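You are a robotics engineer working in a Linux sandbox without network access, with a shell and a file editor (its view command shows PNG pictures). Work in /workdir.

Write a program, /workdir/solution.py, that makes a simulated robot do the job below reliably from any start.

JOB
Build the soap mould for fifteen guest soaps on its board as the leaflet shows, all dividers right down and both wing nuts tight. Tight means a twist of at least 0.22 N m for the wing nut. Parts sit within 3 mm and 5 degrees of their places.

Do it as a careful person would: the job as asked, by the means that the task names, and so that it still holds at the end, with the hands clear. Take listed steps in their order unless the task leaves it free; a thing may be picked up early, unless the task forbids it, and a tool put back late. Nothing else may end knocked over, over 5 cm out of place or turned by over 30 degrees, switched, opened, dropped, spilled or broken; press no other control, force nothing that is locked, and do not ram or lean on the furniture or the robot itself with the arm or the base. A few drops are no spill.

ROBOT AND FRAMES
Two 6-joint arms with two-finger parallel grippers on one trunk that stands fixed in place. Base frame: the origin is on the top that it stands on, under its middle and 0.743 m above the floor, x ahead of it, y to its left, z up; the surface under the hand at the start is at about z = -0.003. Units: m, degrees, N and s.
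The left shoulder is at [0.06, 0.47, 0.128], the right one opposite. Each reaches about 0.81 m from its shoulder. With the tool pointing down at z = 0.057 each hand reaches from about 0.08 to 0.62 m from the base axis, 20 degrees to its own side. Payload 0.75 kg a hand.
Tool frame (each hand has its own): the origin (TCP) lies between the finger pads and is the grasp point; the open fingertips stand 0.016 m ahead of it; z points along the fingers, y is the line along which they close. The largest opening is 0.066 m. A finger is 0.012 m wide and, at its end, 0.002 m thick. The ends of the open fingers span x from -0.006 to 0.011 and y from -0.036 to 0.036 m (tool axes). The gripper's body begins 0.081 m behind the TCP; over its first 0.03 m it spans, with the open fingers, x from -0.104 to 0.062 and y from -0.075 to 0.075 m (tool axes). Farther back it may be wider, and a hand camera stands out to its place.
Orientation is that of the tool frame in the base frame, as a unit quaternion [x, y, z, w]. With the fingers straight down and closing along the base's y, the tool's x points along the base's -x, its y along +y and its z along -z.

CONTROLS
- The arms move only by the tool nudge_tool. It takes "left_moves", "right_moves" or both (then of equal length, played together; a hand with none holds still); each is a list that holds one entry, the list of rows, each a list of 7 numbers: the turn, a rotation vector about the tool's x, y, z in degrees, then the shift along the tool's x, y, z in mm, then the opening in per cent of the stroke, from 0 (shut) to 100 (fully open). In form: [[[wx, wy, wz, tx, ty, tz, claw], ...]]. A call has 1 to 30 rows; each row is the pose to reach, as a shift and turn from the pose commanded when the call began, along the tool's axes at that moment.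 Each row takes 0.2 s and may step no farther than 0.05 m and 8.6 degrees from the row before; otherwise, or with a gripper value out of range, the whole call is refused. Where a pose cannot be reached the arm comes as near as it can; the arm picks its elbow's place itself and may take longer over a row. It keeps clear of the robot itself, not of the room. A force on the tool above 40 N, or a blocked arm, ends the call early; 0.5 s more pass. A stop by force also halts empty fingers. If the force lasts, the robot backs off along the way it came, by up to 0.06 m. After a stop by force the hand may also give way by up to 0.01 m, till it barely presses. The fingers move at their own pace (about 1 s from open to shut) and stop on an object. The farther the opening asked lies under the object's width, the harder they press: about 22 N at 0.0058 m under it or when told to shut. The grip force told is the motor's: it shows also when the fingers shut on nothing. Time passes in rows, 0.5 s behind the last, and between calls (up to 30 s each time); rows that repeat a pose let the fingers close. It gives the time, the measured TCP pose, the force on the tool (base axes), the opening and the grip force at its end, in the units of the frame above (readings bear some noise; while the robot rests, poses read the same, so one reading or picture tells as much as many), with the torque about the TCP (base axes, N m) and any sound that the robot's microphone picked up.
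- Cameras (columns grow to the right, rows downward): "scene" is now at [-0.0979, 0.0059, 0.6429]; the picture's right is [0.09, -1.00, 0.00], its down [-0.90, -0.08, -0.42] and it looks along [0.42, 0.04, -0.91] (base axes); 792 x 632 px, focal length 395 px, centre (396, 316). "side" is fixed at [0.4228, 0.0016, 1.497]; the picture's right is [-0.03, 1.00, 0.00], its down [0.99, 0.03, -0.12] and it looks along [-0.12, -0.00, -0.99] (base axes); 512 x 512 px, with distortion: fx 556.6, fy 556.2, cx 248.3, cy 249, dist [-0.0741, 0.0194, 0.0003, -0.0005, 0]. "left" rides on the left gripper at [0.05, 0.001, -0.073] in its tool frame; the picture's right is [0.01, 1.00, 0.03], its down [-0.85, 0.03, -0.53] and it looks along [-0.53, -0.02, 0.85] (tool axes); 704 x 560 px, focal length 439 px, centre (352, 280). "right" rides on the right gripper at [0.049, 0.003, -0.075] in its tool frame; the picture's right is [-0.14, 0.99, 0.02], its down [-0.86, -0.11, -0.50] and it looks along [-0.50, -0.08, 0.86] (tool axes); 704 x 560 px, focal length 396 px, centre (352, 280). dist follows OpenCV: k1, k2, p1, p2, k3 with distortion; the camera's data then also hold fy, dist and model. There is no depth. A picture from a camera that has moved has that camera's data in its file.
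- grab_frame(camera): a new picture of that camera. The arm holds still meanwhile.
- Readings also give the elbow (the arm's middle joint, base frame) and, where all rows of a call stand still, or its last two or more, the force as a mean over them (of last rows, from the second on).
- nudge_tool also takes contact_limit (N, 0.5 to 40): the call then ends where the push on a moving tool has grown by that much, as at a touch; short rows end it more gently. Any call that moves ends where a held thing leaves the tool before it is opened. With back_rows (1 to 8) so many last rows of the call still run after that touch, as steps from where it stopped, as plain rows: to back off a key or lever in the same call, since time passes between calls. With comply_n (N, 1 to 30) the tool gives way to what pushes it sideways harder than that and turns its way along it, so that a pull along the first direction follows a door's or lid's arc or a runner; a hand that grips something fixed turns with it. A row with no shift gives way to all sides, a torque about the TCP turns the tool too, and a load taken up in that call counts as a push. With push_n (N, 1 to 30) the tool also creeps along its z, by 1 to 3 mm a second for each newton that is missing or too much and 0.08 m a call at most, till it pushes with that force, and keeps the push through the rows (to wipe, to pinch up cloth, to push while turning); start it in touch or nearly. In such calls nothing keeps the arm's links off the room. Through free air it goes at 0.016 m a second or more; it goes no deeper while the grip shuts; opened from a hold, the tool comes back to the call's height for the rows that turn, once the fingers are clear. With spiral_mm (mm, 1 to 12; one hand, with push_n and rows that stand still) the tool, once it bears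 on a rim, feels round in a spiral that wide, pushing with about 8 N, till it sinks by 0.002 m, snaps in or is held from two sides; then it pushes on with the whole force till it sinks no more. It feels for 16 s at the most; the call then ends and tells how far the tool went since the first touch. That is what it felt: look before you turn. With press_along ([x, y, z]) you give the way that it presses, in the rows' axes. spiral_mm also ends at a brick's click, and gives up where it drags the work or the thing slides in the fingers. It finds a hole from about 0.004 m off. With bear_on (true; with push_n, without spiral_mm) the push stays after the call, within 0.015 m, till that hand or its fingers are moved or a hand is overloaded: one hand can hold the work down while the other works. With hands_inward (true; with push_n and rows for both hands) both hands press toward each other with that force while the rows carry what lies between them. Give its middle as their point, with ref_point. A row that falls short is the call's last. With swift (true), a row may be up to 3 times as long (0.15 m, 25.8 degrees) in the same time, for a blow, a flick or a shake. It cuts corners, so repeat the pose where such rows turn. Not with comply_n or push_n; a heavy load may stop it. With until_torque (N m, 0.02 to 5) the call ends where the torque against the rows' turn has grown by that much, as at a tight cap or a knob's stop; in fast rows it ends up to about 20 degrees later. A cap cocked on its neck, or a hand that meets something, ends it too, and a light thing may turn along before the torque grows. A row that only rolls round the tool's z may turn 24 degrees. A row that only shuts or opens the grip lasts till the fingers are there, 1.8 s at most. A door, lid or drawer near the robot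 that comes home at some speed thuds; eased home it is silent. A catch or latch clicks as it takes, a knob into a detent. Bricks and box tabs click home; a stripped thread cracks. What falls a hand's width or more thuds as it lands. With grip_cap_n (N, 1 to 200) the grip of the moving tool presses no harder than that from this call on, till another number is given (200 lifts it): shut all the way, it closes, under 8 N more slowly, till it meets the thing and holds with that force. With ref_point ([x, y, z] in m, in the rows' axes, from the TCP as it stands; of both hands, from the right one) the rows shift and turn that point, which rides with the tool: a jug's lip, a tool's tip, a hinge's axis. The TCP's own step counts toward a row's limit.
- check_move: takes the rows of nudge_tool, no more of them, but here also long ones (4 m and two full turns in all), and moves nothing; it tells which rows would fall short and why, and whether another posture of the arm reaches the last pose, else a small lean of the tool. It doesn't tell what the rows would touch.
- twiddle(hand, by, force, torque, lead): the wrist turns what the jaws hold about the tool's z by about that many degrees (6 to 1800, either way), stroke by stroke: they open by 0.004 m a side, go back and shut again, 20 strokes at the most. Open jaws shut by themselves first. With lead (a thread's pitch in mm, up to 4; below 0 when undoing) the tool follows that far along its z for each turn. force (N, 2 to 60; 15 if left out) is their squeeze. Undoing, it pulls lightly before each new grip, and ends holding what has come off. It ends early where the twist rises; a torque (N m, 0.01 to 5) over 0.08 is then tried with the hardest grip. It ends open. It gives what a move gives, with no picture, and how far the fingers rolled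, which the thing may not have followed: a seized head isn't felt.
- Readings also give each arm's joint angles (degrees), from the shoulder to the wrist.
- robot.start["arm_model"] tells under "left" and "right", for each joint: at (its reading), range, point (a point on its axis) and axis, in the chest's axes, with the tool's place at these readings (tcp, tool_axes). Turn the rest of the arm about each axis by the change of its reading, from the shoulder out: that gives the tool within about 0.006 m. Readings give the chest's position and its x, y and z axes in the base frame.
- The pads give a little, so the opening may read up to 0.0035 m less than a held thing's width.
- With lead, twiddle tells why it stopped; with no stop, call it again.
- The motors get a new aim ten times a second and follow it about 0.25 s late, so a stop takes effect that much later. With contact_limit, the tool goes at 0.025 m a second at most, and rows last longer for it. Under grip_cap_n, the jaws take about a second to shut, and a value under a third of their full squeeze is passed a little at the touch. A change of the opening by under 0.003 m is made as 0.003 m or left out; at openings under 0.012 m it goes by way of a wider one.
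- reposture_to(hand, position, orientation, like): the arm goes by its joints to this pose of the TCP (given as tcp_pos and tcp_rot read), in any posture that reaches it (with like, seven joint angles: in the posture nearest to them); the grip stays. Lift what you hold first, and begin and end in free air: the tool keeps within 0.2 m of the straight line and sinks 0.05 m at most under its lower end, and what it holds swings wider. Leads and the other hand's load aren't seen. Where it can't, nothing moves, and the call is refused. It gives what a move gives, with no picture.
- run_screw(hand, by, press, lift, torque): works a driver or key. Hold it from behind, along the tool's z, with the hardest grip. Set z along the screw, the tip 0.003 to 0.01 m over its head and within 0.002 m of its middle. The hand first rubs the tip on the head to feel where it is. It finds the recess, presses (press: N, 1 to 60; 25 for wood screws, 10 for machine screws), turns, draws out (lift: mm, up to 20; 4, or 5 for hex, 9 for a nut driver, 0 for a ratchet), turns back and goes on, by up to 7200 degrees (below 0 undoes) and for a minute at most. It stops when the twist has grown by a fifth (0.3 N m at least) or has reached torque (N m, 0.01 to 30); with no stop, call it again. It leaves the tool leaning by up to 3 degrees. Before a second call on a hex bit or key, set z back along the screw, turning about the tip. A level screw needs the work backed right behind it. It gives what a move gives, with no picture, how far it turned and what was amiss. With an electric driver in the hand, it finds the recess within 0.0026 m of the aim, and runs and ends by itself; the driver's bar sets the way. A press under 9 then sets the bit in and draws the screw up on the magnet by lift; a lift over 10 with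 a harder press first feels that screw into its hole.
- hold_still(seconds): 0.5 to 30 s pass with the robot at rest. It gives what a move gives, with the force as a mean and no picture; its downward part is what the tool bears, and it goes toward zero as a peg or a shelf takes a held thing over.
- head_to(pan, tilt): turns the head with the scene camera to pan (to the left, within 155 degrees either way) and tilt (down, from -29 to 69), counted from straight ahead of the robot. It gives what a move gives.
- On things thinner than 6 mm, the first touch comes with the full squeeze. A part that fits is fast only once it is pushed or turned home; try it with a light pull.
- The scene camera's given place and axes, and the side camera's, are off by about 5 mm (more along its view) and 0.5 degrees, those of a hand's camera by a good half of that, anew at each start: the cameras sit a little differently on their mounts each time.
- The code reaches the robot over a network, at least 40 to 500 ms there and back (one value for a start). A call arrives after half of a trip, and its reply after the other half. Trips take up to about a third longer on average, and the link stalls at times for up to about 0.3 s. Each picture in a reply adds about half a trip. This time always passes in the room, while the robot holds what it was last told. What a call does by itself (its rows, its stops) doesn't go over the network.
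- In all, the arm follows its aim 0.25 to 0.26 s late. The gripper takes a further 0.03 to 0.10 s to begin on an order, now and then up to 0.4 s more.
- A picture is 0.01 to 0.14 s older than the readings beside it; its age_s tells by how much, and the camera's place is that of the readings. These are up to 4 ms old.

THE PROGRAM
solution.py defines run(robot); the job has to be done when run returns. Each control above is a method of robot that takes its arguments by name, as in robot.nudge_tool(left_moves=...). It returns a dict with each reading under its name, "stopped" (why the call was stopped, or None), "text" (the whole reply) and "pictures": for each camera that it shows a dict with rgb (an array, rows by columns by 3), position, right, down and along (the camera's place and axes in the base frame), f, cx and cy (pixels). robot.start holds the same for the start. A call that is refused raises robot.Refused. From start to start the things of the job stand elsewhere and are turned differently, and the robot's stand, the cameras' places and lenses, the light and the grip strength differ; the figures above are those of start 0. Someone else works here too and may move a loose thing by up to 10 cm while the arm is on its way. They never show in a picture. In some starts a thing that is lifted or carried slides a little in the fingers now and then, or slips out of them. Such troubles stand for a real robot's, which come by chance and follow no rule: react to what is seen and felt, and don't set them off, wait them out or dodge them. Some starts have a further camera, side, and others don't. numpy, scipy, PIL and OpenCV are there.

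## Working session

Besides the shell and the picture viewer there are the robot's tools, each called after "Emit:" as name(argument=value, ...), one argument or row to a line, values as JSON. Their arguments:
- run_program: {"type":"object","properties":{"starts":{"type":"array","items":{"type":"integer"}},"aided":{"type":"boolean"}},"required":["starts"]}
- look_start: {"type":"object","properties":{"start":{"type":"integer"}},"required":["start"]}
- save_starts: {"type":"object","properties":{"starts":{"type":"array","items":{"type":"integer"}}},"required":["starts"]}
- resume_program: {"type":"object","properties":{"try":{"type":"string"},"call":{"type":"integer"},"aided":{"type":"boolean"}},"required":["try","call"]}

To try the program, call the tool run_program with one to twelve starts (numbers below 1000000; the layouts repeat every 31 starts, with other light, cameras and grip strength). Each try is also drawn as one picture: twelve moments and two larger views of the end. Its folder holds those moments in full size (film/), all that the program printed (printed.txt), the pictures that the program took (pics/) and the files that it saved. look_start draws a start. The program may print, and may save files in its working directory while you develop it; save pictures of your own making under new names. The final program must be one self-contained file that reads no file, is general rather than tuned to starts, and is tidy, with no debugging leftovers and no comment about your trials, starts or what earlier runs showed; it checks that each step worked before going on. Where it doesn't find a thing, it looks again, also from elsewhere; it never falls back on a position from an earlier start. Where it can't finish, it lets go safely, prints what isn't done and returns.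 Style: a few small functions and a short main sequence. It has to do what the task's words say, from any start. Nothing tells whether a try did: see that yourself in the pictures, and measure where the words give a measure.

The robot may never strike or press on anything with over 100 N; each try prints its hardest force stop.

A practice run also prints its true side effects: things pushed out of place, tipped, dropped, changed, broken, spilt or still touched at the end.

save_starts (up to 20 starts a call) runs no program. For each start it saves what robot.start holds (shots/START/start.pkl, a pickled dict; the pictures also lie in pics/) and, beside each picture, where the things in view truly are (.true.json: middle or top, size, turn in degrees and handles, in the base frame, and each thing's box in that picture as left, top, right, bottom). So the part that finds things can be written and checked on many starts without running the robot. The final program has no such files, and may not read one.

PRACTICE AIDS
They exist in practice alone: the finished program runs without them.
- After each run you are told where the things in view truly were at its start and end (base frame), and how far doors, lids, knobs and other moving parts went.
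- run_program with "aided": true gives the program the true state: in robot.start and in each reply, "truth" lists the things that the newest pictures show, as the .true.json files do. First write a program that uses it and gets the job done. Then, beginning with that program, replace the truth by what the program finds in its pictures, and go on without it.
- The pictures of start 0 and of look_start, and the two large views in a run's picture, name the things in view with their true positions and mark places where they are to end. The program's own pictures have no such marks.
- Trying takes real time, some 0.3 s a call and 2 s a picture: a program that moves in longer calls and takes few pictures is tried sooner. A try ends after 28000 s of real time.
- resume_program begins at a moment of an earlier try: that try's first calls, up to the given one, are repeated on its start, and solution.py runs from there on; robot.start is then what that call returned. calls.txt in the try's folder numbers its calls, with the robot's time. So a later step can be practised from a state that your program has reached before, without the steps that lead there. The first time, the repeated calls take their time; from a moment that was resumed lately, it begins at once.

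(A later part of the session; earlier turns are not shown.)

```bash
cd /workdir && cat src/d_fit.py src/d_zfind.py
```

```text
# ---------------------------------------------------------------- fitting models to pictures

def sample(image, pixels):
    """The picture's values at an array of pixel positions."""
    flat = pixels.reshape(-1, 2).astype(np.float32)
    padded = np.resize(flat, (len(flat) // 1000 + 1, 1000, 2))
    values = cv2.remap(image, padded, None, cv2.INTER_LINEAR, borderMode=cv2.BORDER_REPLICATE)
    return values.reshape(-1, *image.shape[2:])[:len(flat)].reshape(pixels.shape[:-1] + image.shape[2:])


def tones(rgb):
    """Log brightness, red over blue, green over both."""
    return np.log(rgb + 8.) @ np.float32([[1 / 3, 1, -.5], [1 / 3, 0, 1], [1 / 3, -1, -.5]])


def camera_pose(picture):
    axes = np.c_[picture['right'], picture['down'], picture['along']]
    return pose(picture['position'], Rotation.from_matrix(axes).as_matrix())


class View:
    """A picture with the pose of its camera."""

    def __init__(self, picture, T):
        self.T, self.f = T, picture['f']
        self.centre = np.array([picture['cx'], picture['cy']]) - .5
        self.rgb = cv2.GaussianBlur(np.asarray(picture['rgb'], np.float32), (0, 0), .7)

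    def project(self, points):
        local = (points - self.T[:3, 3]) @ self.T[:3, :3]
        return local[..., :2] / np.maximum(local[..., 2:], MM) * self.f + self.centre, local[..., 2]

    def pixel(self, point):
        """The width of a pixel at this point."""
        return max(.05, self.project(point)[1]) / self.f

    def rays(self, pixels):
        return np.c_[(pixels - self.centre) / self.f, np.ones(len(pixels))] @ self.T[:3, :3].T

    def shows(self, pixels):
        return ((pixels > 3) & (pixels < 2 * self.centre - 3)).all(-1)


class Edges:
    """The points of the bodies' edges that a view should show, with the contrast to expect."""

    def __init__(self, view, bodies, others):
        owner = np.concatenate([np.full(len(b.shape.points), k) for k, b in enumerate(bodies)])
        points = np.vstack([apply(b.T, b.shape.points) for b in bodies])
        ways = np.vstack([b.shape.ways @ b.T[:3, :3].T for b in bodies])
        pixels, far = view.project(points)
        along = view.project(points + ways * 1e-5)[0] - pixels
        seen = view.shows(pixels) & (far > .02) & (norm(along, axis=1) * far / view.f > .25e-5)
        owner, points, pixels, far, along = (a[seen] for a in (owner, points, pixels, far, unit(along)))
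        across = along @ [[0, 1], [-1, 0]]
        probes = pixels + np.array([-2.2, -.03, .03, 2.2])[:, None, None] * across
        depth, colour, normal = (a.reshape(4, len(points), *a.shape[1:])
                                 for a in trace(view, [*bodies, *others], probes.reshape(-1, 2)))
        colour[..., 0] -= .38 * (1 - np.clip(normal[..., 2], 0, 1))
        alike = (abs(np.diff(np.nan_to_num(colour[..., 1], nan=5), axis=0)) < .01) \
            & ((normal[1:] * normal[:-1]).sum(2) > .75) & ~(abs(np.diff(colour[..., 0], axis=0)) > .3)
        keep = (abs(depth[1:3].min(0) - far) < .6 * MM) & ~(colour[..., 0] < -5).any(0) \
            & (~alike[1] | (abs(depth[1] - depth[2]) > 5 * MM))
        self.view = view
        self.owner, self.points, self.pixels, self.far = owner[keep], points[keep], pixels[keep], far[keep]
        self.across, self.along, self.contrast = across[keep], along[keep], (colour[2] - colour[1])[keep]
        self.plain = (abs(np.nan_to_num(self.contrast, nan=1)) > [.35, .25, .1]).any(1)
        self.worth = np.where(alike[0] & alike[2], 1, .2)[keep] * np.where(self.plain, 1, .3)

    def search(self, reach):
        """Finds the picture's edges of fitting contrast within reach pixels of each point."""
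        steps = np.arange(-reach - 1.5, reach + 1.6, .5)
        line = self.pixels[:, None] + steps[:, None] * self.across[:, None]
        rgb = sum(sample(self.view.rgb, line + k * self.along[:, None]) for k in (-1.2, 0, 1.2)) / 3
        slope = norm(rgb[:, 2:] - rgb[:, :-2], axis=2)
        change = tones(rgb[:, 4:]) - tones(rgb[:, :-4])
        want = np.nan_to_num(self.contrast)[:, None]
        coloured = abs(want[..., 1]) > .4
        right = np.where(coloured, change[..., 1] * np.sign(want[..., 1]) > .15 * abs(change[..., 0]),
                         (abs(want[..., 0]) < .4) | (change[..., 0] * want[..., 0] > 0))
        before, here, after = slope[:, :-2], slope[:, 1:-1], slope[:, 2:]
        size = norm(change * [1, .7, 1], axis=2) ** 2
        self.strength = size / (size + .1 ** 2) * (right & (here > before) & (here >= after))
        self.offset = steps[2:-2] + .25 * np.clip((before - after) / np.minimum(before - 2 * here + after, -1e-6), -1, 1)

    def match(self, moved, width):
        """The edge nearest to each moved point, and how far it is believed."""
        belief = self.strength / (1 + ((self.offset - moved[:, None]) / width) ** 2) ** 2
        rows, best = np.arange(len(belief)), belief.argmax(1)
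        return self.offset[rows, best], belief[rows, best]

    def slopes(self, bodies, groups):
        """How many pixels each point moves across its edge when a group moves by its spread."""
        view = self.view
        lean = -((self.pixels - view.centre) * self.across).sum(1) / view.f
        push = np.c_[self.across, lean] @ view.T[:3, :3].T * (view.f / self.far)[:, None]
        columns = []
        for group in groups:
            sign = np.array([b in group.members for b in bodies], float)[self.owner] - (view in group.members)
            R, lever = group.T[:3, :3], self.points - group.T[:3, 3]
            columns.append(np.c_[push @ R, np.cross(lever, push) @ R] * sign[:, None] * group.spread)
        return np.hstack(columns)


class Group:
    """Bodies and views that a fit may move as one, about the frame T."""

    def __init__(self, members, T, spread):
        self.members, self.T, self.spread = members, T, spread

    def move(self, step):
        change = self.T @ motion(step * self.spread) @ inv(self.T)
        for member in (self, *self.members):
            member.T = change @ member.T


def fit(views, bodies, groups, others=(), reaches=(8, 3)):
    """Moves the groups until the bodies' edges lie on the pictures' edges; others only hide things.

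    Gives for each body the share of its plain edge points that found an edge, and their number.
    """
    total = np.zeros(6 * len(groups))
    for reach in reaches:
        sets = [Edges(view, bodies, others) for view in views]
        slopes = [edges.slopes(bodies, groups) for edges in sets]
        J, worth = np.vstack(slopes), np.concatenate([edges.worth for edges in sets])
        for edges in sets:
            edges.search(reach)
        step = np.zeros_like(total)
        for width in np.geomspace(reach, max(.7, reach / 8), 10):
            found, belief = np.hstack([edges.match(s @ step, width) for edges, s in zip(sets, slopes)])
            weighted = J.T * (belief * worth / max(.7, width / 2) ** 2)
            step = np.linalg.solve(weighted @ J + np.eye(len(step)), weighted @ found - total)
        total += step
        for group, part in zip(groups, step.reshape(-1, 6)):
            group.move(part)
    belief = np.concatenate([edges.match(s @ step, 1.5)[1] for edges, s in zip(sets, slopes)])
    owner = np.concatenate([edges.owner for edges in sets])
    count = np.bincount(owner, worth, len(bodies))
    return np.bincount(owner, worth * (belief > .2), len(bodies)) / np.maximum(count, 1), count


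# ---------------------------------------------------------------- finding things

def outline(view, bodies):
    """The pixels that these bodies cover."""
    mask = np.zeros(view.rgb.shape[:2], np.uint8)
    for body in bodies:
        for corners in body.shape.corners:
            spots, far = view.project(apply(body.T, corners))
            if far.min() > 2 * MM:
                cv2.fillConvexPoly(mask, cv2.convexHull(spots.round().astype(np.int32)), 1)
    return mask > 0


def spots_of(poses, points):
    """The points under each of many poses."""
    return np.einsum('kij,nj->kni', poses[:, :3, :3], points, optimize=True) + poses[:, None, :3, 3]


def grown(mask, pixels):
    return cv2.dilate(mask.astype(np.uint8), cv2.getStructuringElement(cv2.MORPH_ELLIPSE, (2 * pixels + 1,) * 2)) > 0


def table_top(bare):
    """The convex area that the larger patches of bare table span."""
    _, labels, facts, _ = cv2.connectedComponentsWithStats((~grown(~bare, 2)).astype(np.uint8))
    large = (labels > 0) & (facts[labels, 4] >= facts[1:, 4].max(initial=0) / 20)
    top = np.zeros(bare.shape, np.uint8)
    if large.any():
        cv2.fillConvexPoly(top, cv2.convexHull(cv2.findNonZero(large.astype(np.uint8))), 1)
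    return top > 0


def specks(mask, size):
    """The patches of a mask that are about as long as size, in pixels."""
    _, labels, facts, _ = cv2.connectedComponentsWithStats(grown(mask, max(1, round(size / 25))).astype(np.uint8))
    length = facts[:, 2:4].max(1)
    return (labels > 0) & ((length > size / 3) & (length < 1.7 * size) & (facts[:, 4] > size ** 2 / 14))[labels]


def unlike(shape, poses, count):
    """Of ranked poses, the first few that differ from each other, and as many again at other places."""
    ends = spots_of(poses, shape.middle + np.outer([-.5, .5], shape.size * [1, 0, 0]))
    scale, chosen = np.clip(shape.size / 10, 4 * MM, 15 * MM), []
    differing, elsewhere = np.ones((2, len(poses)), bool)
    for left in [differing] * count + [elsewhere] * count:
        for k in np.flatnonzero(left)[:1]:
            chosen.append(k)
            for order in [ends[k]] if shape is NUT else [ends[k], ends[k, ::-1]]:
                differing &= norm((ends - order) @ poses[k, :3, :3] / scale, axis=2).max(1) > 1
            elsewhere &= norm((ends - ends[k]).mean(1), axis=1) > .04
    return chosen


class Clues:
    """Where a picture shows wood, something pale or anything but the table, and where it has edges."""

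    def __init__(self, view, known):
        self.view, self.known = view, known
        tone = tones(view.rgb)
        lit = tone[..., 0] > np.percentile(tone[..., 0], 90) - 1.1
        table = np.median(tone[lit & (tone[..., 1] <= np.percentile(tone[lit, 1], 20))], axis=0)
        light, warm, _ = np.moveaxis(tone - table, -1, 0)
        black = (light < -.75) & (warm < .6)
        kinds = [warm > .5, (warm > .13) & (warm < .7), (warm > .13) | (light > .35)]
        bare = ~kinds[2] & ~black
        self.top = ~grown(~table_top(bare & lit), 3)
        covered = outline(view, known)
        hidden = black | (covered & ~kinds[0]) | outline(view, [body for body in known if body.shape.colours[0, 1] > .5])
        self.kinds = np.float32([np.where(hidden, .5, kind) for kind in kinds])
        dx, dy = (cv2.Sobel(tone, -1, *order, scale=.25) for order in ((1, 0), (0, 1)))
        steps = [((dy * np.cos(a) - dx * np.sin(a)) ** 2).sum(2) for a in np.arange(8) * np.pi / 8]
        whole = (dx ** 2 + dy ** 2).sum(2)
        self.edges = np.float32([(step / (whole + .07 ** 2)) ** 3 for step in steps])
        self.odd, self.sharp = (mask & ~grown(covered, 3) for mask in (~bare, whole > .2 ** 2))

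    def likely(self, shape, across):
        """Where the middle of a shape may show that is so many pixels across."""
        if shape is not NUT:
            return (self.kinds[2] > .6) & (self.top | (shape is LEAFLET))
        seeds = self.sharp if across > 45 else specks(self.odd, across)
        return grown(seeds, round(across / 7)) & self.top

    def rate(self, maps, shape, poses, count):
        """How well colours and edges bear out each pose, judged by so many of the shape's points."""
        usable = np.flatnonzero(~(shape.paints[:, 0] < -5))
        some = np.random.default_rng(0).permutation(usable)[:count]
        kind = np.select([shape.paints[some, 1] > .5, shape.paints[some, 2] < 0], [0, 1], 2)
        pixels = self.view.project(spots_of(poses, shape.points[some]))[0]
        along = self.view.project(spots_of(poses, shape.points[some] + MM * shape.ways[some]))[0] - pixels
        slant = np.round(np.arctan2(along[..., 1], along[..., 0]) * 8 / np.pi).astype(int) % 8
        shown = self.view.shows(pixels)
        u, v = np.moveaxis(np.where(shown[..., None], pixels + .5, 0).astype(int), -1, 0)
        return np.where(shown, maps[kind, v, u] * (1 + maps[3 + slant, v, u]), .5).mean(1)

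    def guesses(self, shape, rest, near, radius):
        """Poses of a shape that lies like rest, turned any way, within radius of near; the likeliest first."""
        pixel = self.view.pixel(near)
        step = max(1.5 * pixel, shape.radius / 40, MM)
        grid = np.mgrid[-radius:radius:step, -radius:radius:step].reshape(2, -1).T
        grid = grid[(norm(grid, axis=1) < radius) & (grid[:, 0] + near[0] > -.07)] + near[:2]
        grid = np.c_[grid, np.full(len(grid), apply(rest, shape.middle)[2])]
        spots = self.view.project(grid)[0]
        grid = grid[self.view.shows(spots) & (sample(np.float32(self.likely(shape, 2 * shape.radius / pixel)), spots) > .5)]
        grid = grid[trace(self.view, self.known, self.view.project(grid)[0])[0] > self.view.project(grid)[1]]
        turns = about(2, np.linspace(0, 2 * np.pi, 2 * int(2 * shape.radius / step), endpoint=False)) @ rest[:3, :3]
        poses = np.tile(np.eye(4, dtype=np.float32), (len(grid), len(turns), 1, 1))
        poses[..., :3, :3], poses[..., :3, 3] = turns, grid[:, None] - turns @ shape.middle
        return self.rank(shape, poses.reshape(-1, 4, 4), step / pixel)

    def rank(self, shape, poses, blur):
        """The likeliest of poses that lie about blur pixels apart, and their scores."""
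        slack = cv2.getStructuringElement(cv2.MORPH_ELLIPSE, (2 * round(.6 * blur) + 1,) * 2)
        maps = np.array([cv2.GaussianBlur(cv2.dilate(m, slack), (0, 0), .5 * blur) for m in (*self.kinds, *self.edges)])
        for count, kept in ((8, 50000), (40, 5000), (300, 5000)):
            scores = np.concatenate([self.rate(maps, shape, some, count) for some in np.array_split(poses, len(poses) // 20000 + 1)])
            poses = poses[np.argsort(-scores)[:kept]]
        return poses.astype(float), np.sort(scores)[::-1]

    def find(self, shape, rests, near, radius, tries=5):
        """The body of this shape that fits the picture best, and the share of its edges that were found."""
        found, reach = [(0, 0, None)], max(4, round(4 * MM / self.view.pixel(near)))
        for rest in rests:
            poses, scores = self.guesses(shape, rest, near, radius)
            for k in unlike(shape, poses, tries):
                body = Body(shape, poses[k])
                if clearance([body], [other for other in self.known if other.shape is not FOOT_PLATE]) > -6 * MM:
                    group = Group([body], pose(body.middle), spread(3, 3, 2, 0, 0, .17 / shape.radius))
                    share, count = fit([self.view], [body], [group], self.known, (reach, 3, 2))
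                    found.append((share[0] * scores[k] * (count[0] > 15), share[0], body))
        _, share, body = max(found, key=lambda entry: entry[0])
        return body, share
```

```bash
cd /workdir && cat src/e_kin.py src/f_arm.py
```

```text
# ---------------------------------------------------------------- the arms

UPPER_ARM, FOREARM, HAND_LENGTH, ELBOW_SET = np.hypot(.3, .06), .3, .1998, np.arctan(.2)
LOWEST, HIGHEST = np.array([-165, -95, 26, -130, 10, -171]) * DEG, np.array([165, 66, 172, 130, 123, 171]) * DEG


def about(axis, angles):
    cross, angles = np.cross(np.eye(3), np.eye(3)[axis]), np.asarray(angles)[..., None, None]
    return np.eye(3) + np.sin(angles) * cross + (1 - np.cos(angles)) * (cross @ cross)


def forward(shoulder, joints):
    """The tool's pose at these joint angles."""
    swing, lift, elbow, twist, bend, roll = np.moveaxis(joints, -1, 0)
    plane = about(2, swing)
    forearm = plane @ about(1, lift + elbow)
    T = np.zeros(swing.shape + (4, 4)) + np.eye(4)
    T[..., :3, :3] = forearm @ about(2, twist) @ about(1, bend) @ about(2, roll)
    T[..., :3, 3] = (shoulder + UPPER_ARM * (plane @ about(1, lift + ELBOW_SET))[..., 2]
                     + FOREARM * forearm[..., 2] + HAND_LENGTH * T[..., :3, 2])
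    return T


def inverse(shoulder, T):
    """The joint angles for a pose; out of reach, the elbow comes out straight."""
    x, y, z = np.moveaxis(T[..., :3, 3] - HAND_LENGTH * T[..., :3, 2] - shoulder, -1, 0)
    fold = np.arccos(np.clip((x * x + y * y + z * z - UPPER_ARM ** 2 - FOREARM ** 2) / (2 * UPPER_ARM * FOREARM), -1, 1))
    swing, elbow = np.arctan2(y, x), fold + ELBOW_SET
    lift = (np.arctan2(np.hypot(x, y), z) - ELBOW_SET
            - np.arctan2(FOREARM * np.sin(fold), UPPER_ARM + FOREARM * np.cos(fold)))
    W = np.swapaxes(about(2, swing) @ about(1, lift + elbow), -1, -2) @ T[..., :3, :3]
    return np.stack([swing, lift, elbow, np.arctan2(W[..., 1, 2], W[..., 0, 2]),
                     np.arccos(np.clip(W[..., 2, 2], -1, 1)), np.arctan2(W[..., 2, 1], -W[..., 2, 0])], -1)


def wrist_radius(joints):
    lift, elbow = joints[..., 1], joints[..., 2]
    return UPPER_ARM * np.sin(lift + ELBOW_SET) + FOREARM * np.sin(lift + elbow)


def strain(joints):
    """How awkward a posture is; infinite beyond the joints' ranges or with the wrist above the shoulder."""
    margin = np.minimum(joints - LOWEST, HIGHEST - joints) / (np.array([30, 10, 25, 70, 25, 20]) * DEG)
    margin = np.concatenate([margin, (wrist_radius(joints)[..., None] - .1) / .08], axis=-1)
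    return np.where(margin.min(-1) > 0, (np.maximum(0, 1 - margin) ** 2).sum(-1), np.inf)


OPEN, MIRROR = 66, np.diag([1., -1, 1, 1])
HOME = np.array([0, -20, 95, 0, 105, 0]) * DEG


def fingers(T, opening):
    return [Body(FINGER, T @ side @ shift(y=opening / 2)) for side in (np.eye(4), MIRROR)]


class Arm:
    """One arm. Its poses and joint angles are true ones: the readings plus what the cameras found amiss."""

    def __init__(self, cell, side):
        self.cell, self.side = cell, side
        self.told_shoulder = self.shoulder = np.array([.06, .47 if side == 'left' else -.47, .128])
        self.usual_offsets = self.offsets = np.zeros(6)
        self.mount = inv(self.told_pose) @ camera_pose(cell.reading['pictures'][side])
        self.sent, self.sure = None, False  # the joint angles last commanded, and whether they are known exactly
        self.lead = np.zeros(6)  # what the command needs beyond the usual
        self.claw, self.load, self.grip = OPEN, None, None

    def read(self, name):
        return self.cell.reading[f'{self.side}_{name}']

    @property
    def told_pose(self):
        return pose(self.read('tcp_pos'), Rotation.from_quat(self.read('tcp_rot')).as_matrix())

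    @property
    def told_joints(self):
        return inverse(self.told_shoulder, self.told_pose)

    @property
    def joints(self):
        return self.told_joints + self.offsets

    @property
    def T(self):
        return forward(self.shoulder, self.joints)

    @property
    def opening(self):
        return self.read('opening') / MM

    @property
    def other(self):
        return next(arm for arm in self.cell.arms if arm is not self)

    def solve(self, T):
        return inverse(self.shoulder, T)

    def bodies(self, joints=None, opening=None):
        """Two fingers, the hand and the forearm."""
        joints = self.joints if joints is None else joints
        T = forward(self.shoulder, joints)
        forearm = forward(self.shoulder, joints * [1, 1, 1, 0, 0, 0]) @ pose((0, 0, -FOREARM - HAND_LENGTH))
        return fingers(T, self.opening if opening is None else opening) + [Body(HAND, T), Body(LINK, forearm)]

    def room(self, joints):
        """How far the arm and its load would be from everything else."""
        moving = self.bodies(joints)
        if self.load:
            moving.append(Body(self.load.shape, forward(self.shoulder, joints) @ self.grip))
        return self.cell.room(moving, self.other.bodies(), self.load)

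    def rows(self, commands, claw):
        """The argument that takes the tool through these commanded joint angles."""
        steps = inv(forward(self.told_shoulder, self.sent)) @ forward(self.told_shoulder, np.array(commands))
        moves = np.c_[rotvec(steps) / DEG, steps[:, :3, 3] / MM, np.full(len(steps), min(claw / OPEN, 1) * 100)]
        return {f'{self.side}_moves': [moves.tolist()]}

    def send(self, commands, claw=None, **options):
        """Plays commanded joint angles, putting in rows where a step is too long."""
        self.claw, rows = self.claw if claw is None else claw, []
        for before, after in zip([self.sent, *commands], commands):
            poses = forward(self.told_shoulder, np.linspace(before, after, 5))
            step = 4 * max(max(norm(g[:3]) / .04, norm(g[3:]) / (7.5 * DEG)) for g in map(gap, poses, poses[1:]))
            rows += list(np.linspace(before, after, int(step) + 2)[1:])
        for first in range(0, len(rows), 30):
            stopped = self.cell.call('nudge_tool', **self.rows(rows[first:first + 30], self.claw), **options)
            self.sent = rows[first:first + 30][-1]
            if stopped or 'out of reach' in self.cell.reading['text']:
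                self.sent, self.sure = self.command(self.joints), False
                raise Trouble(f'the {self.side} arm was stopped: {stopped or "out of reach"}')

    def command(self, joints, ways=0):
        """The command that brings joints here that move these ways; it is ahead by what gravity and friction take."""
        heights = forward(0, joints + 1e-4 * np.eye(7, 6))[:, 2] @ [0, 0, -.12, 1]
        lever = (heights[6] - heights[:6]) / 1e-4 * (1 + (1200 * self.load.shape.size.prod() if self.load else 0))
        gravity = [0, .16, -.16, 0, 0, 0] - lever * [0, 3.1, .7, 5.4, 3.1, 0]
        friction = [.15, .19, .42, .17, .2, .18] + abs(lever) * [0, 1.8, .1, 0, 0, 0]
        return joints - self.offsets + self.lead + (gravity + ways * friction) * DEG

    def drive(self, path, claw=None):
        """Goes through these joint angles."""
        commands = [self.sent]
        for start, end in zip([self.joints, *path], path):
            ways = np.sign((end - start).round(5))
            first = self.command(start, ways)
            commands += [first] * int(abs(first - commands[-1]).max() > .5 * DEG) + [self.command(end, ways)]
        self.send(commands[1:] + commands[-1:] * 2, claw)

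    def dither(self, goal, chosen=1):
        """Shakes the chosen joints less and less about their goal, so that friction lets them rest there."""
        self.send([self.command(goal + share * chosen * .2 * DEG, np.clip(share, -1, 1) * chosen)
                   for share in (3, -3, 2.2, -1.5, 1, -.7, .4, -.2, 0, 0)])
        self.lead = self.lead + .4 * np.clip(goal - self.joints, -.5 * DEG, .5 * DEG)

    def line(self, goal, step=.02, **options):
        """Takes the tool straight to a pose."""
        start = self.T
        count = int(norm(gap(start, goal) * [1, 1, 1, .15, .15, .15]) / step) + 1
        self.drive([self.solve(blend(start, goal, (k + 1) / count)) for k in range(count)], **options)

    def route(self, goal):
        """Joint angles on a free way to the goal: direct, in an arch, or by way of the rest posture."""
        start, routes = self.joints, []
        for first, last in ((0, 0), (8, 8), (0, 20), (20, 0), (20, 20), (35, 35)):
            routes.append([start, start - [0, first * DEG, 0, 0, 0, 0], goal - [0, last * DEG, 0, 0, 0, 0], goal])
        routes += [[*r[:2], np.r_[start[0], HOME[1:5], start[5]], np.r_[goal[0], HOME[1:5], goal[5]], *r[2:]] for r in routes]
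        wanted, best = min(20 * MM, self.room(start) - 2 * MM, self.room(goal) - 2 * MM), (-1, None)
        for stations in routes:
            if wrist_radius(np.array(stations)).min() < .06:
                continue
            path = np.vstack([np.linspace(a, b, int(np.ceil(norm((b - a) * [1, 1, 1, .5, .5, .4]) / (3.5 * DEG))) + 1)[1:]
                              for a, b in zip(stations, stations[1:])] + [goal])[:-1]
            room = min(map(self.room, path), default=AMPLE)
            best = max(best, (room, path), key=lambda pair: pair[0])
            if room >= wanted:
                break
        if best[0] < min(wanted - 3 * MM, 4 * MM):
            raise Trouble(f'the {self.side} arm has no free way')
        return best[1]

    def travel(self, goal, claw=None):
        path, self.lead = self.route(goal), np.zeros(6)
        self.drive(path if len(path) else [goal], claw)

    def park(self):
        """Goes to the rest posture; if the command is in doubt, it is set anew there."""
        self.offsets = self.usual_offsets
        if self.sent is not None and abs(self.joints - HOME).max() > 8 * DEG:
            self.travel(HOME)
        if not self.sure:
            T, signs = forward(self.told_shoulder, HOME), [-1, 1, 1, -1, 1, -1] if self.side == 'left' else 1
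            self.cell.call('reposture_to', hand=self.side, position=T[:3, 3].tolist(),
                           orientation=Rotation.from_matrix(T[:3, :3]).as_quat().tolist(),
                           like=np.insert(HOME * signs / DEG, 2, 0).tolist())
            self.sent, self.sure = HOME, True

    def set_claw(self, claw):
        self.send([self.sent] * 4, claw)

    def view(self):
        return View(self.cell.picture(self.side), self.T @ self.mount)

    def seen_at(self, view):
        """Takes over the pose that a fit has found for this hand's camera."""
        self.offsets = self.solve(view.T @ inv(self.mount)) - self.told_joints


class Cell:
    """The robot, and what it knows of the things on the table."""

    def __init__(self, robot):
        self.robot, self.reading = robot, robot.start
        self.arms = [Arm(self, side) for side in ('left', 'right')]
        self.table, self.board = 0, None
        self.mould, self.loose, self.fixtures = [], [], []
        self.ghosts = []  # what looked like a part from afar, but was none

    def call(self, control, **arguments):
        self.reading = getattr(self.robot, control)(**arguments)
        for arm in self.arms:
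            if arm.load:
                arm.load.T = arm.T @ arm.grip
        return self.reading['stopped']

    def picture(self, camera):
        return self.robot.grab_frame(camera=camera)['pictures'][camera]

    def overview(self, pan=0):
        self.call('head_to', pan=pan, tilt=64)
        picture = self.picture('scene')
        return View(picture, camera_pose(picture))

    def things(self, *apart):
        return [body for body in self.mould + self.loose + self.fixtures if body not in apart]

    def hands(self):
        return [body for arm in self.arms for body in arm.bodies()]

    def room(self, bodies, extra=(), apart=None):
        """How far these bodies are from the table and the things, apart from one."""
        return min(min(body.points[:, 2].min() for body in bodies) - self.table,
                   clearance(bodies, [*self.things(apart), *extra]))
```

```bash
cd /workdir && cat src/g_look.py src/h_plan.py
```

```text
# ---------------------------------------------------------------- looking

WORK_MIDDLE, WORK_RADIUS = np.array([.25, 0, 0]), .68
STOCK = {LONG_WALL: 2, BAR: 2, END_WALL: 2, LONG_DIVIDER: 2, SHORT_DIVIDER: 4, NUT: 2}


def viewpoints(arm, target, distances, elevations, rolls=(0, 180)):
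    """Postures that show the target above the fingertips, each with its azimuth, elevation, roll and distance."""
    choices = np.array(list(product(range(0, 360, 15), elevations, rolls, distances)), float)
    azimuth, elevation, roll = choices.T[:3] * DEG
    sight = about(2, azimuth) @ about(1, np.pi / 2 + elevation) @ about(2, roll)
    T = np.tile(np.eye(4), (len(choices), 1, 1))
    T[:, :3, :3] = sight @ about(1, 17 * DEG)
    T[:, :3, 3] = target - sight[..., 2] * choices[:, 3:] - T[:, :3, :3] @ arm.mount[:3, 3]
    joints = arm.solve(T)
    reached = np.isfinite(strain(joints))
    return joints[reached], choices[reached]


def find_fixtures(cell, view):
    """Finds the board, which gives the table's height, then the leaflet and the rack with its dividers."""
    poses, _ = Clues(view, []).guesses(BOARD, shift(z=BOARD_HEIGHT), WORK_MIDDLE, .4)
    if not len(poses):
        return False
    board = Body(BOARD, poses[0] @ turn(z=0 if poses[0, 1, 0] > 0 else 180))
    if fit([view], [board], [Group([board], board.T, spread(5, 5, 8, 0, 0, 2))], (), (6, 3, 2))[0][0] < .6:
        return False
    cell.board, cell.mould, cell.table = board, [board], board.T[2, 3] - BOARD_HEIGHT * MM
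    upright = [pose((0, 0, cell.table))]
    cell.fixtures = [Body(MAST, upright[0])] + [Body(shape, pose([*arm.shoulder[:2], cell.table]))
                                                for shape in (FOOT_PLATE, PEDESTAL) for arm in cell.arms]
    leaflet, share = Clues(view, cell.things()).find(LEAFLET, upright, board.middle + [.35, 0, 0], .25)
    cell.fixtures += [leaflet] * bool(share > .3)
    rack, share = Clues(view, cell.things()).find(FULL_RACK, upright, WORK_MIDDLE, WORK_RADIUS, tries=12)
    if share < .45:
        return False
    cell.fixtures.append(Body(RACK, rack.T))
    cell.loose = [Body(shape, rack.T @ shift(0, y, RACK_FLOOR)) for shape, y in RACK_SLOTS]
    return True


def rests(cell, shape, fallen=False):
    """The ways in which a part stands on the table, or lies there once it has fallen."""
    rolls = (90, 0) if shape is NUT else (0, 90, 180, 270) if fallen else (0,)
    if shape.size[1] < 5 * MM:
        rolls = (90,) * fallen
    return [pose((0, 0, cell.table - apply(turn(x=roll), shape.points)[:, 2].min()), turn(x=roll)) for roll in rolls]


def take_stock(cell, view, shapes, near=WORK_MIDDLE, radius=WORK_RADIUS, fallen=False):
    """Adds the parts that this view shows and that are not known yet."""
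    for shape in shapes:
        while sum(body.shape is shape for body in cell.things()) < STOCK[shape]:
            clues = Clues(view, cell.things() + cell.hands() + cell.ghosts)
            body, share = clues.find(shape, rests(cell, shape, fallen), near, radius)
            if share < .75:
                break
            cell.loose.append(body)


def fit_mount(arm, views):
    """Finds how the camera sits on the hand from the outline of the fingers, which all its pictures share."""
    light = tones(np.max([view.rgb for view in views], axis=0))[..., 0]
    view, pair = copy(views[0]), fingers(np.eye(4), arm.opening)
    view.T = arm.mount
    dark = light < np.median(light[outline(view, pair)]) + .7
    group = Group([view], arm.mount, spread(2, 2, 3, .15, .15, .15))
    view.rgb = cv2.GaussianBlur(np.float32(np.where(dark[..., None], [30] * 3, [150] * 3)), (0, 0), 1)
    fit([view], pair, [group], (), (30, 16, 8))
    view.rgb = np.mean([view.rgb for view in views], axis=0)
    fit([view], pair, [group], (), (4, 2))
    arm.mount = view.T


def fit_offsets(arm, views, readings):
    """Finds the errors of the joints' readings and of the shoulder's place that explain where the camera was."""
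    def misses(errors):
        cameras = forward(arm.told_shoulder + errors[6:], np.array(readings) + errors[:6]) @ arm.mount
        gaps = [gap(T, view.T) / spread(1, 1, 1.5, .15, .15, .15) for T, view in zip(cameras, views)]
        return np.r_[np.ravel(gaps), errors[:6] / (3 * DEG), errors[6:] / (10 * MM)]
    errors = least_squares(misses, np.zeros(9), loss='soft_l1', f_scale=2).x
    arm.usual_offsets = arm.offsets = errors[:6]
    arm.shoulder = arm.told_shoulder + errors[6:]


def calibrate(arm):
    """Looks at the board from postures far apart to learn where the hand truly is."""
    board, views, readings = arm.cell.board, [], []
    postures, _ = viewpoints(arm, board.T[:3, 3], (.26, .32, .38), (40, 55, 70, 85), (0, 90, 180, 270))
    tips = forward(arm.shoulder, postures)[:, :3, 3]
    postures = postures[(strain(postures) < .15) & (tips[:, 2] > .16) & (tips[:, 0] < board.T[0, 3] + .08) & (tips[:, 0] > .16)]
    novelty = 1 / (1 + norm(postures - np.median(postures, axis=0), axis=1)) + 99
    for _ in range(14):
        joints = postures[novelty.argmax()]
        novelty = np.minimum(novelty, norm((postures - joints) * [1, 1, 1, .5, 1, .3], axis=1))
        if arm.room(joints) < AMPLE:
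            continue
        arm.travel(joints)
        view = arm.view()
        for T in Clues(view, []).guesses(BOARD, board.T, board.T[:3, 3], .09)[0][:1]:
            view.T = board.T @ turn(z=0 if T[1, 0] > 0 else 180) @ inv(T) @ view.T
        share, count = fit([view], [board], [Group([view], board.T, spread(10, 10, 20, 4, 4, 3))], arm.bodies()[:2], (28, 18, 10, 5, 2))
        if share[0] > .7 and count[0] > 150:
            views.append(view)
            readings.append(arm.told_joints)
            fit_offsets(arm, views, readings)
        if len(views) == 7:
            break
    if len(views) < 3:
        raise Trouble(f'the {arm.side} camera does not make out the board')
    fit_mount(arm, views)
    fit_offsets(arm, views, readings)


def settle(view, part, others):
    """Fits a loose part to a close view. Gives the share of its edges that were found."""
    freedom = spread(2, 2, 1.5, 4, 4, 4) if part.shape is NUT else spread(3, 3, 2, .3, .3, 1.5)
    reach = max(4, round(3 * MM / view.pixel(part.middle)))
    share, count = fit([view], [part], [Group([part], pose(part.middle), freedom)], others, (reach, 4, 2))
    return share[0] * (count[0] > 15)


def nearby(part, flip):
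    """Poses round about a part's own, with the part turned end for end by flip degrees."""
    level = pose(part.middle, about(2, np.arctan2(part.T[1, 0], part.T[0, 0])))
    shifts = np.array([shift(x, y) for x in np.arange(-32, 33, 2) for y in np.arange(-12, 13, 1.5)])
    turns = np.array([turn(z=k * 1.5 * MM / part.shape.radius / DEG) for k in range(-3, 4)])
    return (level @ shifts[:, None] @ turns @ inv(level) @ part.T @ turn(z=flip)).reshape(-1, 4, 4)


def relocate(arm, view, part):
    """Finds a loose part again close to where it was, and which way round it is. Tells whether it is there."""
    others, outcomes = arm.cell.things(part) + arm.bodies()[:2], []
    if part.shape is NUT:
        clues = Clues(view, arm.bodies()[:2])
        trials = [clues.find(NUT, [rest], part.middle, .02, tries=4)[0] for rest in rests(arm.cell, NUT)]
    else:
        clues, blur = Clues(view, arm.bodies()[:2]), 1.5 * MM / view.pixel(part.middle)
        poses = [clues.rank(part.shape, nearby(part, flip), blur)[0][0] for flip in (0, 180)]
        trials = [Body(part.shape, T @ turn(z=flip)) for T in poses for flip in (0, 180)]
    outcomes = [(settle(view, trial, others), trial.T) for trial in trials if trial]
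    share, T = max(outcomes, key=lambda outcome: outcome[0], default=(0, None))
    if share > .65:
        part.T = T
    return share > .65


def go_and_see(arm, postures, costs):
    """Takes a picture from the cheapest of these postures that is free."""
    for k in np.argsort(costs)[:150]:
        if arm.room(postures[k]) > 20 * MM:
            arm.travel(postures[k], None if arm.load else OPEN)
            return arm.view()
    raise Trouble(f'the {arm.side} hand has no place to look from')


def inspect(arm, part):
    """Looks at a loose part from close by and from its side. Tells whether it is there."""
    distance = .17 + part.shape.size[0] / 4
    postures, choices = viewpoints(arm, part.middle, (distance, distance + .04), (55, 70, 85))
    azimuth, elevation, _, distance = choices.T
    tips = forward(arm.shoulder, postures)[:, :3, 3]
    lengthwise = abs(np.cos(azimuth * DEG) * part.T[0, 0] + np.sin(azimuth * DEG) * part.T[1, 0])
    costs = (strain(postures) + lengthwise * (part.shape is not NUT) + elevation / 60 + 10 * distance
             + 9 * (tips[:, 0] > max(.42, part.middle[0])) + 9 * (norm((tips - arm.shoulder)[:, :2], axis=1) < .18))
    return relocate(arm, go_and_see(arm, postures, costs), part)


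# ---------------------------------------------------------------- choosing grasps

TIP, BACK, LIFT = shift(3.85, 0, 17.2), shift(z=-50), shift(z=65)


class Grasps:
    """The ways to hold a part: the tool's poses in its frame, the widths held (mm) and what speaks against each."""

    def __init__(self, shape):
        found, length = [], shape.size[0] / MM
        for roll in (0, 90, 180, 270):
            width, height = shape.size[[2, 1] if roll % 180 else [1, 2]] / MM
            depth = 10.5 if shape is BAR and not roll else min(22, height - .5)
            for x, tilt, flip in product(np.arange(-4, 5) * (10 if length < 150 else 11), range(-60, 61, 15), (0, 180)):
                tip = shift(x, 0, height / 2 - depth + 5 * abs(np.sin(tilt * DEG))) @ turn(y=180 + tilt) @ turn(z=flip)
                cost = (tilt / 45) ** 2 + (x * np.prod(shape.size) / 4e-3) ** 2 + abs(x) / 100
                found.append((pose(shape.middle) @ turn(x=roll) @ tip @ inv(TIP), width, cost))
        self.poses, self.widths, self.costs = map(np.array, zip(*found))

    def apart(self):
        """Which pairs of grasps leave room between the two hands."""
        points = np.vstack([apply(b.T, np.vstack(b.shape.corners)) for b in fingers(np.eye(4), 40) + [Body(HAND, np.eye(4))]])
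        ways = unit(np.array([way for way in product((-2, -1, 0, 1, 2), repeat=3) if way[0]], float))
        extent = spots_of(self.poses, np.r_[points, apply(BACK, points)]) @ ways.T
        return np.array([(low - extent.max(1)).max(1) > 15 * MM for low in extent.min(1)])


class Place:
    """Where a part belongs on the board, and over how many millimetres it slides into that place."""

    def __init__(self, name, shape, T, slide, flips=(0,)):
        self.name, self.shape, self.slide = name, shape, slide
        self.poses = [T @ turn(z=flip) for flip in flips]


def access(arm, part, grasps, T, above, spare):
    """What each grasp costs with the part at T and above it; infinite where the hand, opened by spare mm, can't be."""
    joints = arm.solve(T @ grasps.poses)
    costs = np.max([strain(q) for q in (joints, arm.solve(T @ grasps.poses @ BACK), arm.solve(above @ T @ grasps.poses))], axis=0)
    costs[(T @ grasps.poses)[:, 2, 2] > -.45] = np.inf
    for k in np.flatnonzero(np.isfinite(costs)):
        bodies = arm.bodies(joints[k], min(OPEN, grasps.widths[k] + spare))
        others = [body for body in arm.cell.things(part) if body.shape is not FOOT_PLATE]
        room = min(clearance(bodies[:2], others), clearance(bodies[2:], others) - 6 * MM) / MM
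        costs[k] += 2 / (1 + room) if room > 0 else np.inf
    return costs


def meetings(cell, shape):
    """Poses in the air above the board at which a part can change hands."""
    cube = Rotation.create_group('O').as_matrix()
    turns = np.vstack([cube, about(2, np.pi / 4) @ cube, about(1, np.pi / 4) @ cube])
    return np.array([pose((.26, y, .22), R) @ pose(-shape.middle) for y in (-.08, 0, .08) for R in turns])


def plan(cell, part, place):
    """The steps that bring a part to its place: each is an arm, its grasp, the width held and where it takes the part."""
    grasps, goals = Grasps(part.shape), [cell.board.T @ T for T in place.poses]
    hover = shift(z=place.slide + 20)
    picks = np.array([access(arm, part, grasps, part.T, LIFT, 16) for arm in cell.arms])
    puts = np.array([[access(arm, part, grasps, T, hover, 6) for T in goals] for arm in cell.arms])
    stages = [puts.min(1) + grasps.costs]  # the cost of holding the part so, with 0, 1, 2 changes of hands ahead
    if (picks + stages[0]).min() > 4:
        spots, apart = meetings(cell, part.shape), np.where(grasps.apart(), 0, np.inf)
        holds = np.array([strain(arm.solve(spots[:, None] @ grasps.poses)) + strain(arm.solve(spots[:, None] @ grasps.poses @ BACK))
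                          + (1 - spots[:, None, 2, 2]) / 2 for arm in cell.arms]) / 2
        holds[:, (spots[:, None] @ grasps.poses)[..., 2, 2] > .1] = np.inf
        while len(stages) < 2 + np.isinf(picks + stages).all():
            stages.append(np.array([np.min([giver + (apart + taker + stages[-1][1 - a]).min(1)
                                            for giver, taker in zip(holds[a], holds[1 - a])], axis=0) for a in (0, 1)]) + grasps.costs + 1)
    totals = picks + stages
    if np.isinf(totals.min()):
        raise Trouble(f'no hand can bring the {place.name} to its place')
    changes, a, k = np.unravel_index(totals.argmin(), totals.shape)
    steps = []
    for stage in stages[:changes][::-1]:
        costs = holds[a][:, k, None] + holds[1 - a] + stage[1 - a] + apart[k]
        spot, then = np.unravel_index(costs.argmin(), costs.shape)
        steps.append((cell.arms[a], grasps.poses[k], grasps.widths[k], spots[spot]))
        a, k = 1 - a, then
    plan.cost = totals.min()
    return steps + [(cell.arms[a], grasps.poses[k], grasps.widths[k], goals[puts[a, :, k].argmin()])]


PLACES = ([Place('long wall', LONG_WALL, turn(z=side) @ shift(y=-66), 22) for side in (0, 180)]
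          + [Place('end wall', END_WALL, turn(z=side) @ shift(y=-112), 45) for side in (90, 270)]
          + [Place('long divider', LONG_DIVIDER, shift(y=y), 45, (0, 180)) for y in LANES]
          + [Place('short divider', SHORT_DIVIDER, shift(x=x) @ turn(z=90), 52, (0, 180)) for x in CROSSINGS[::-1]]
          + [Place('clamp bar', BAR, shift(x, 0, 36) @ turn(z=90), 28, (0, 180)) for x in STUDS]
          + [Place('wing nut', NUT, shift(x, 0, 57), 16) for x in STUDS])
```

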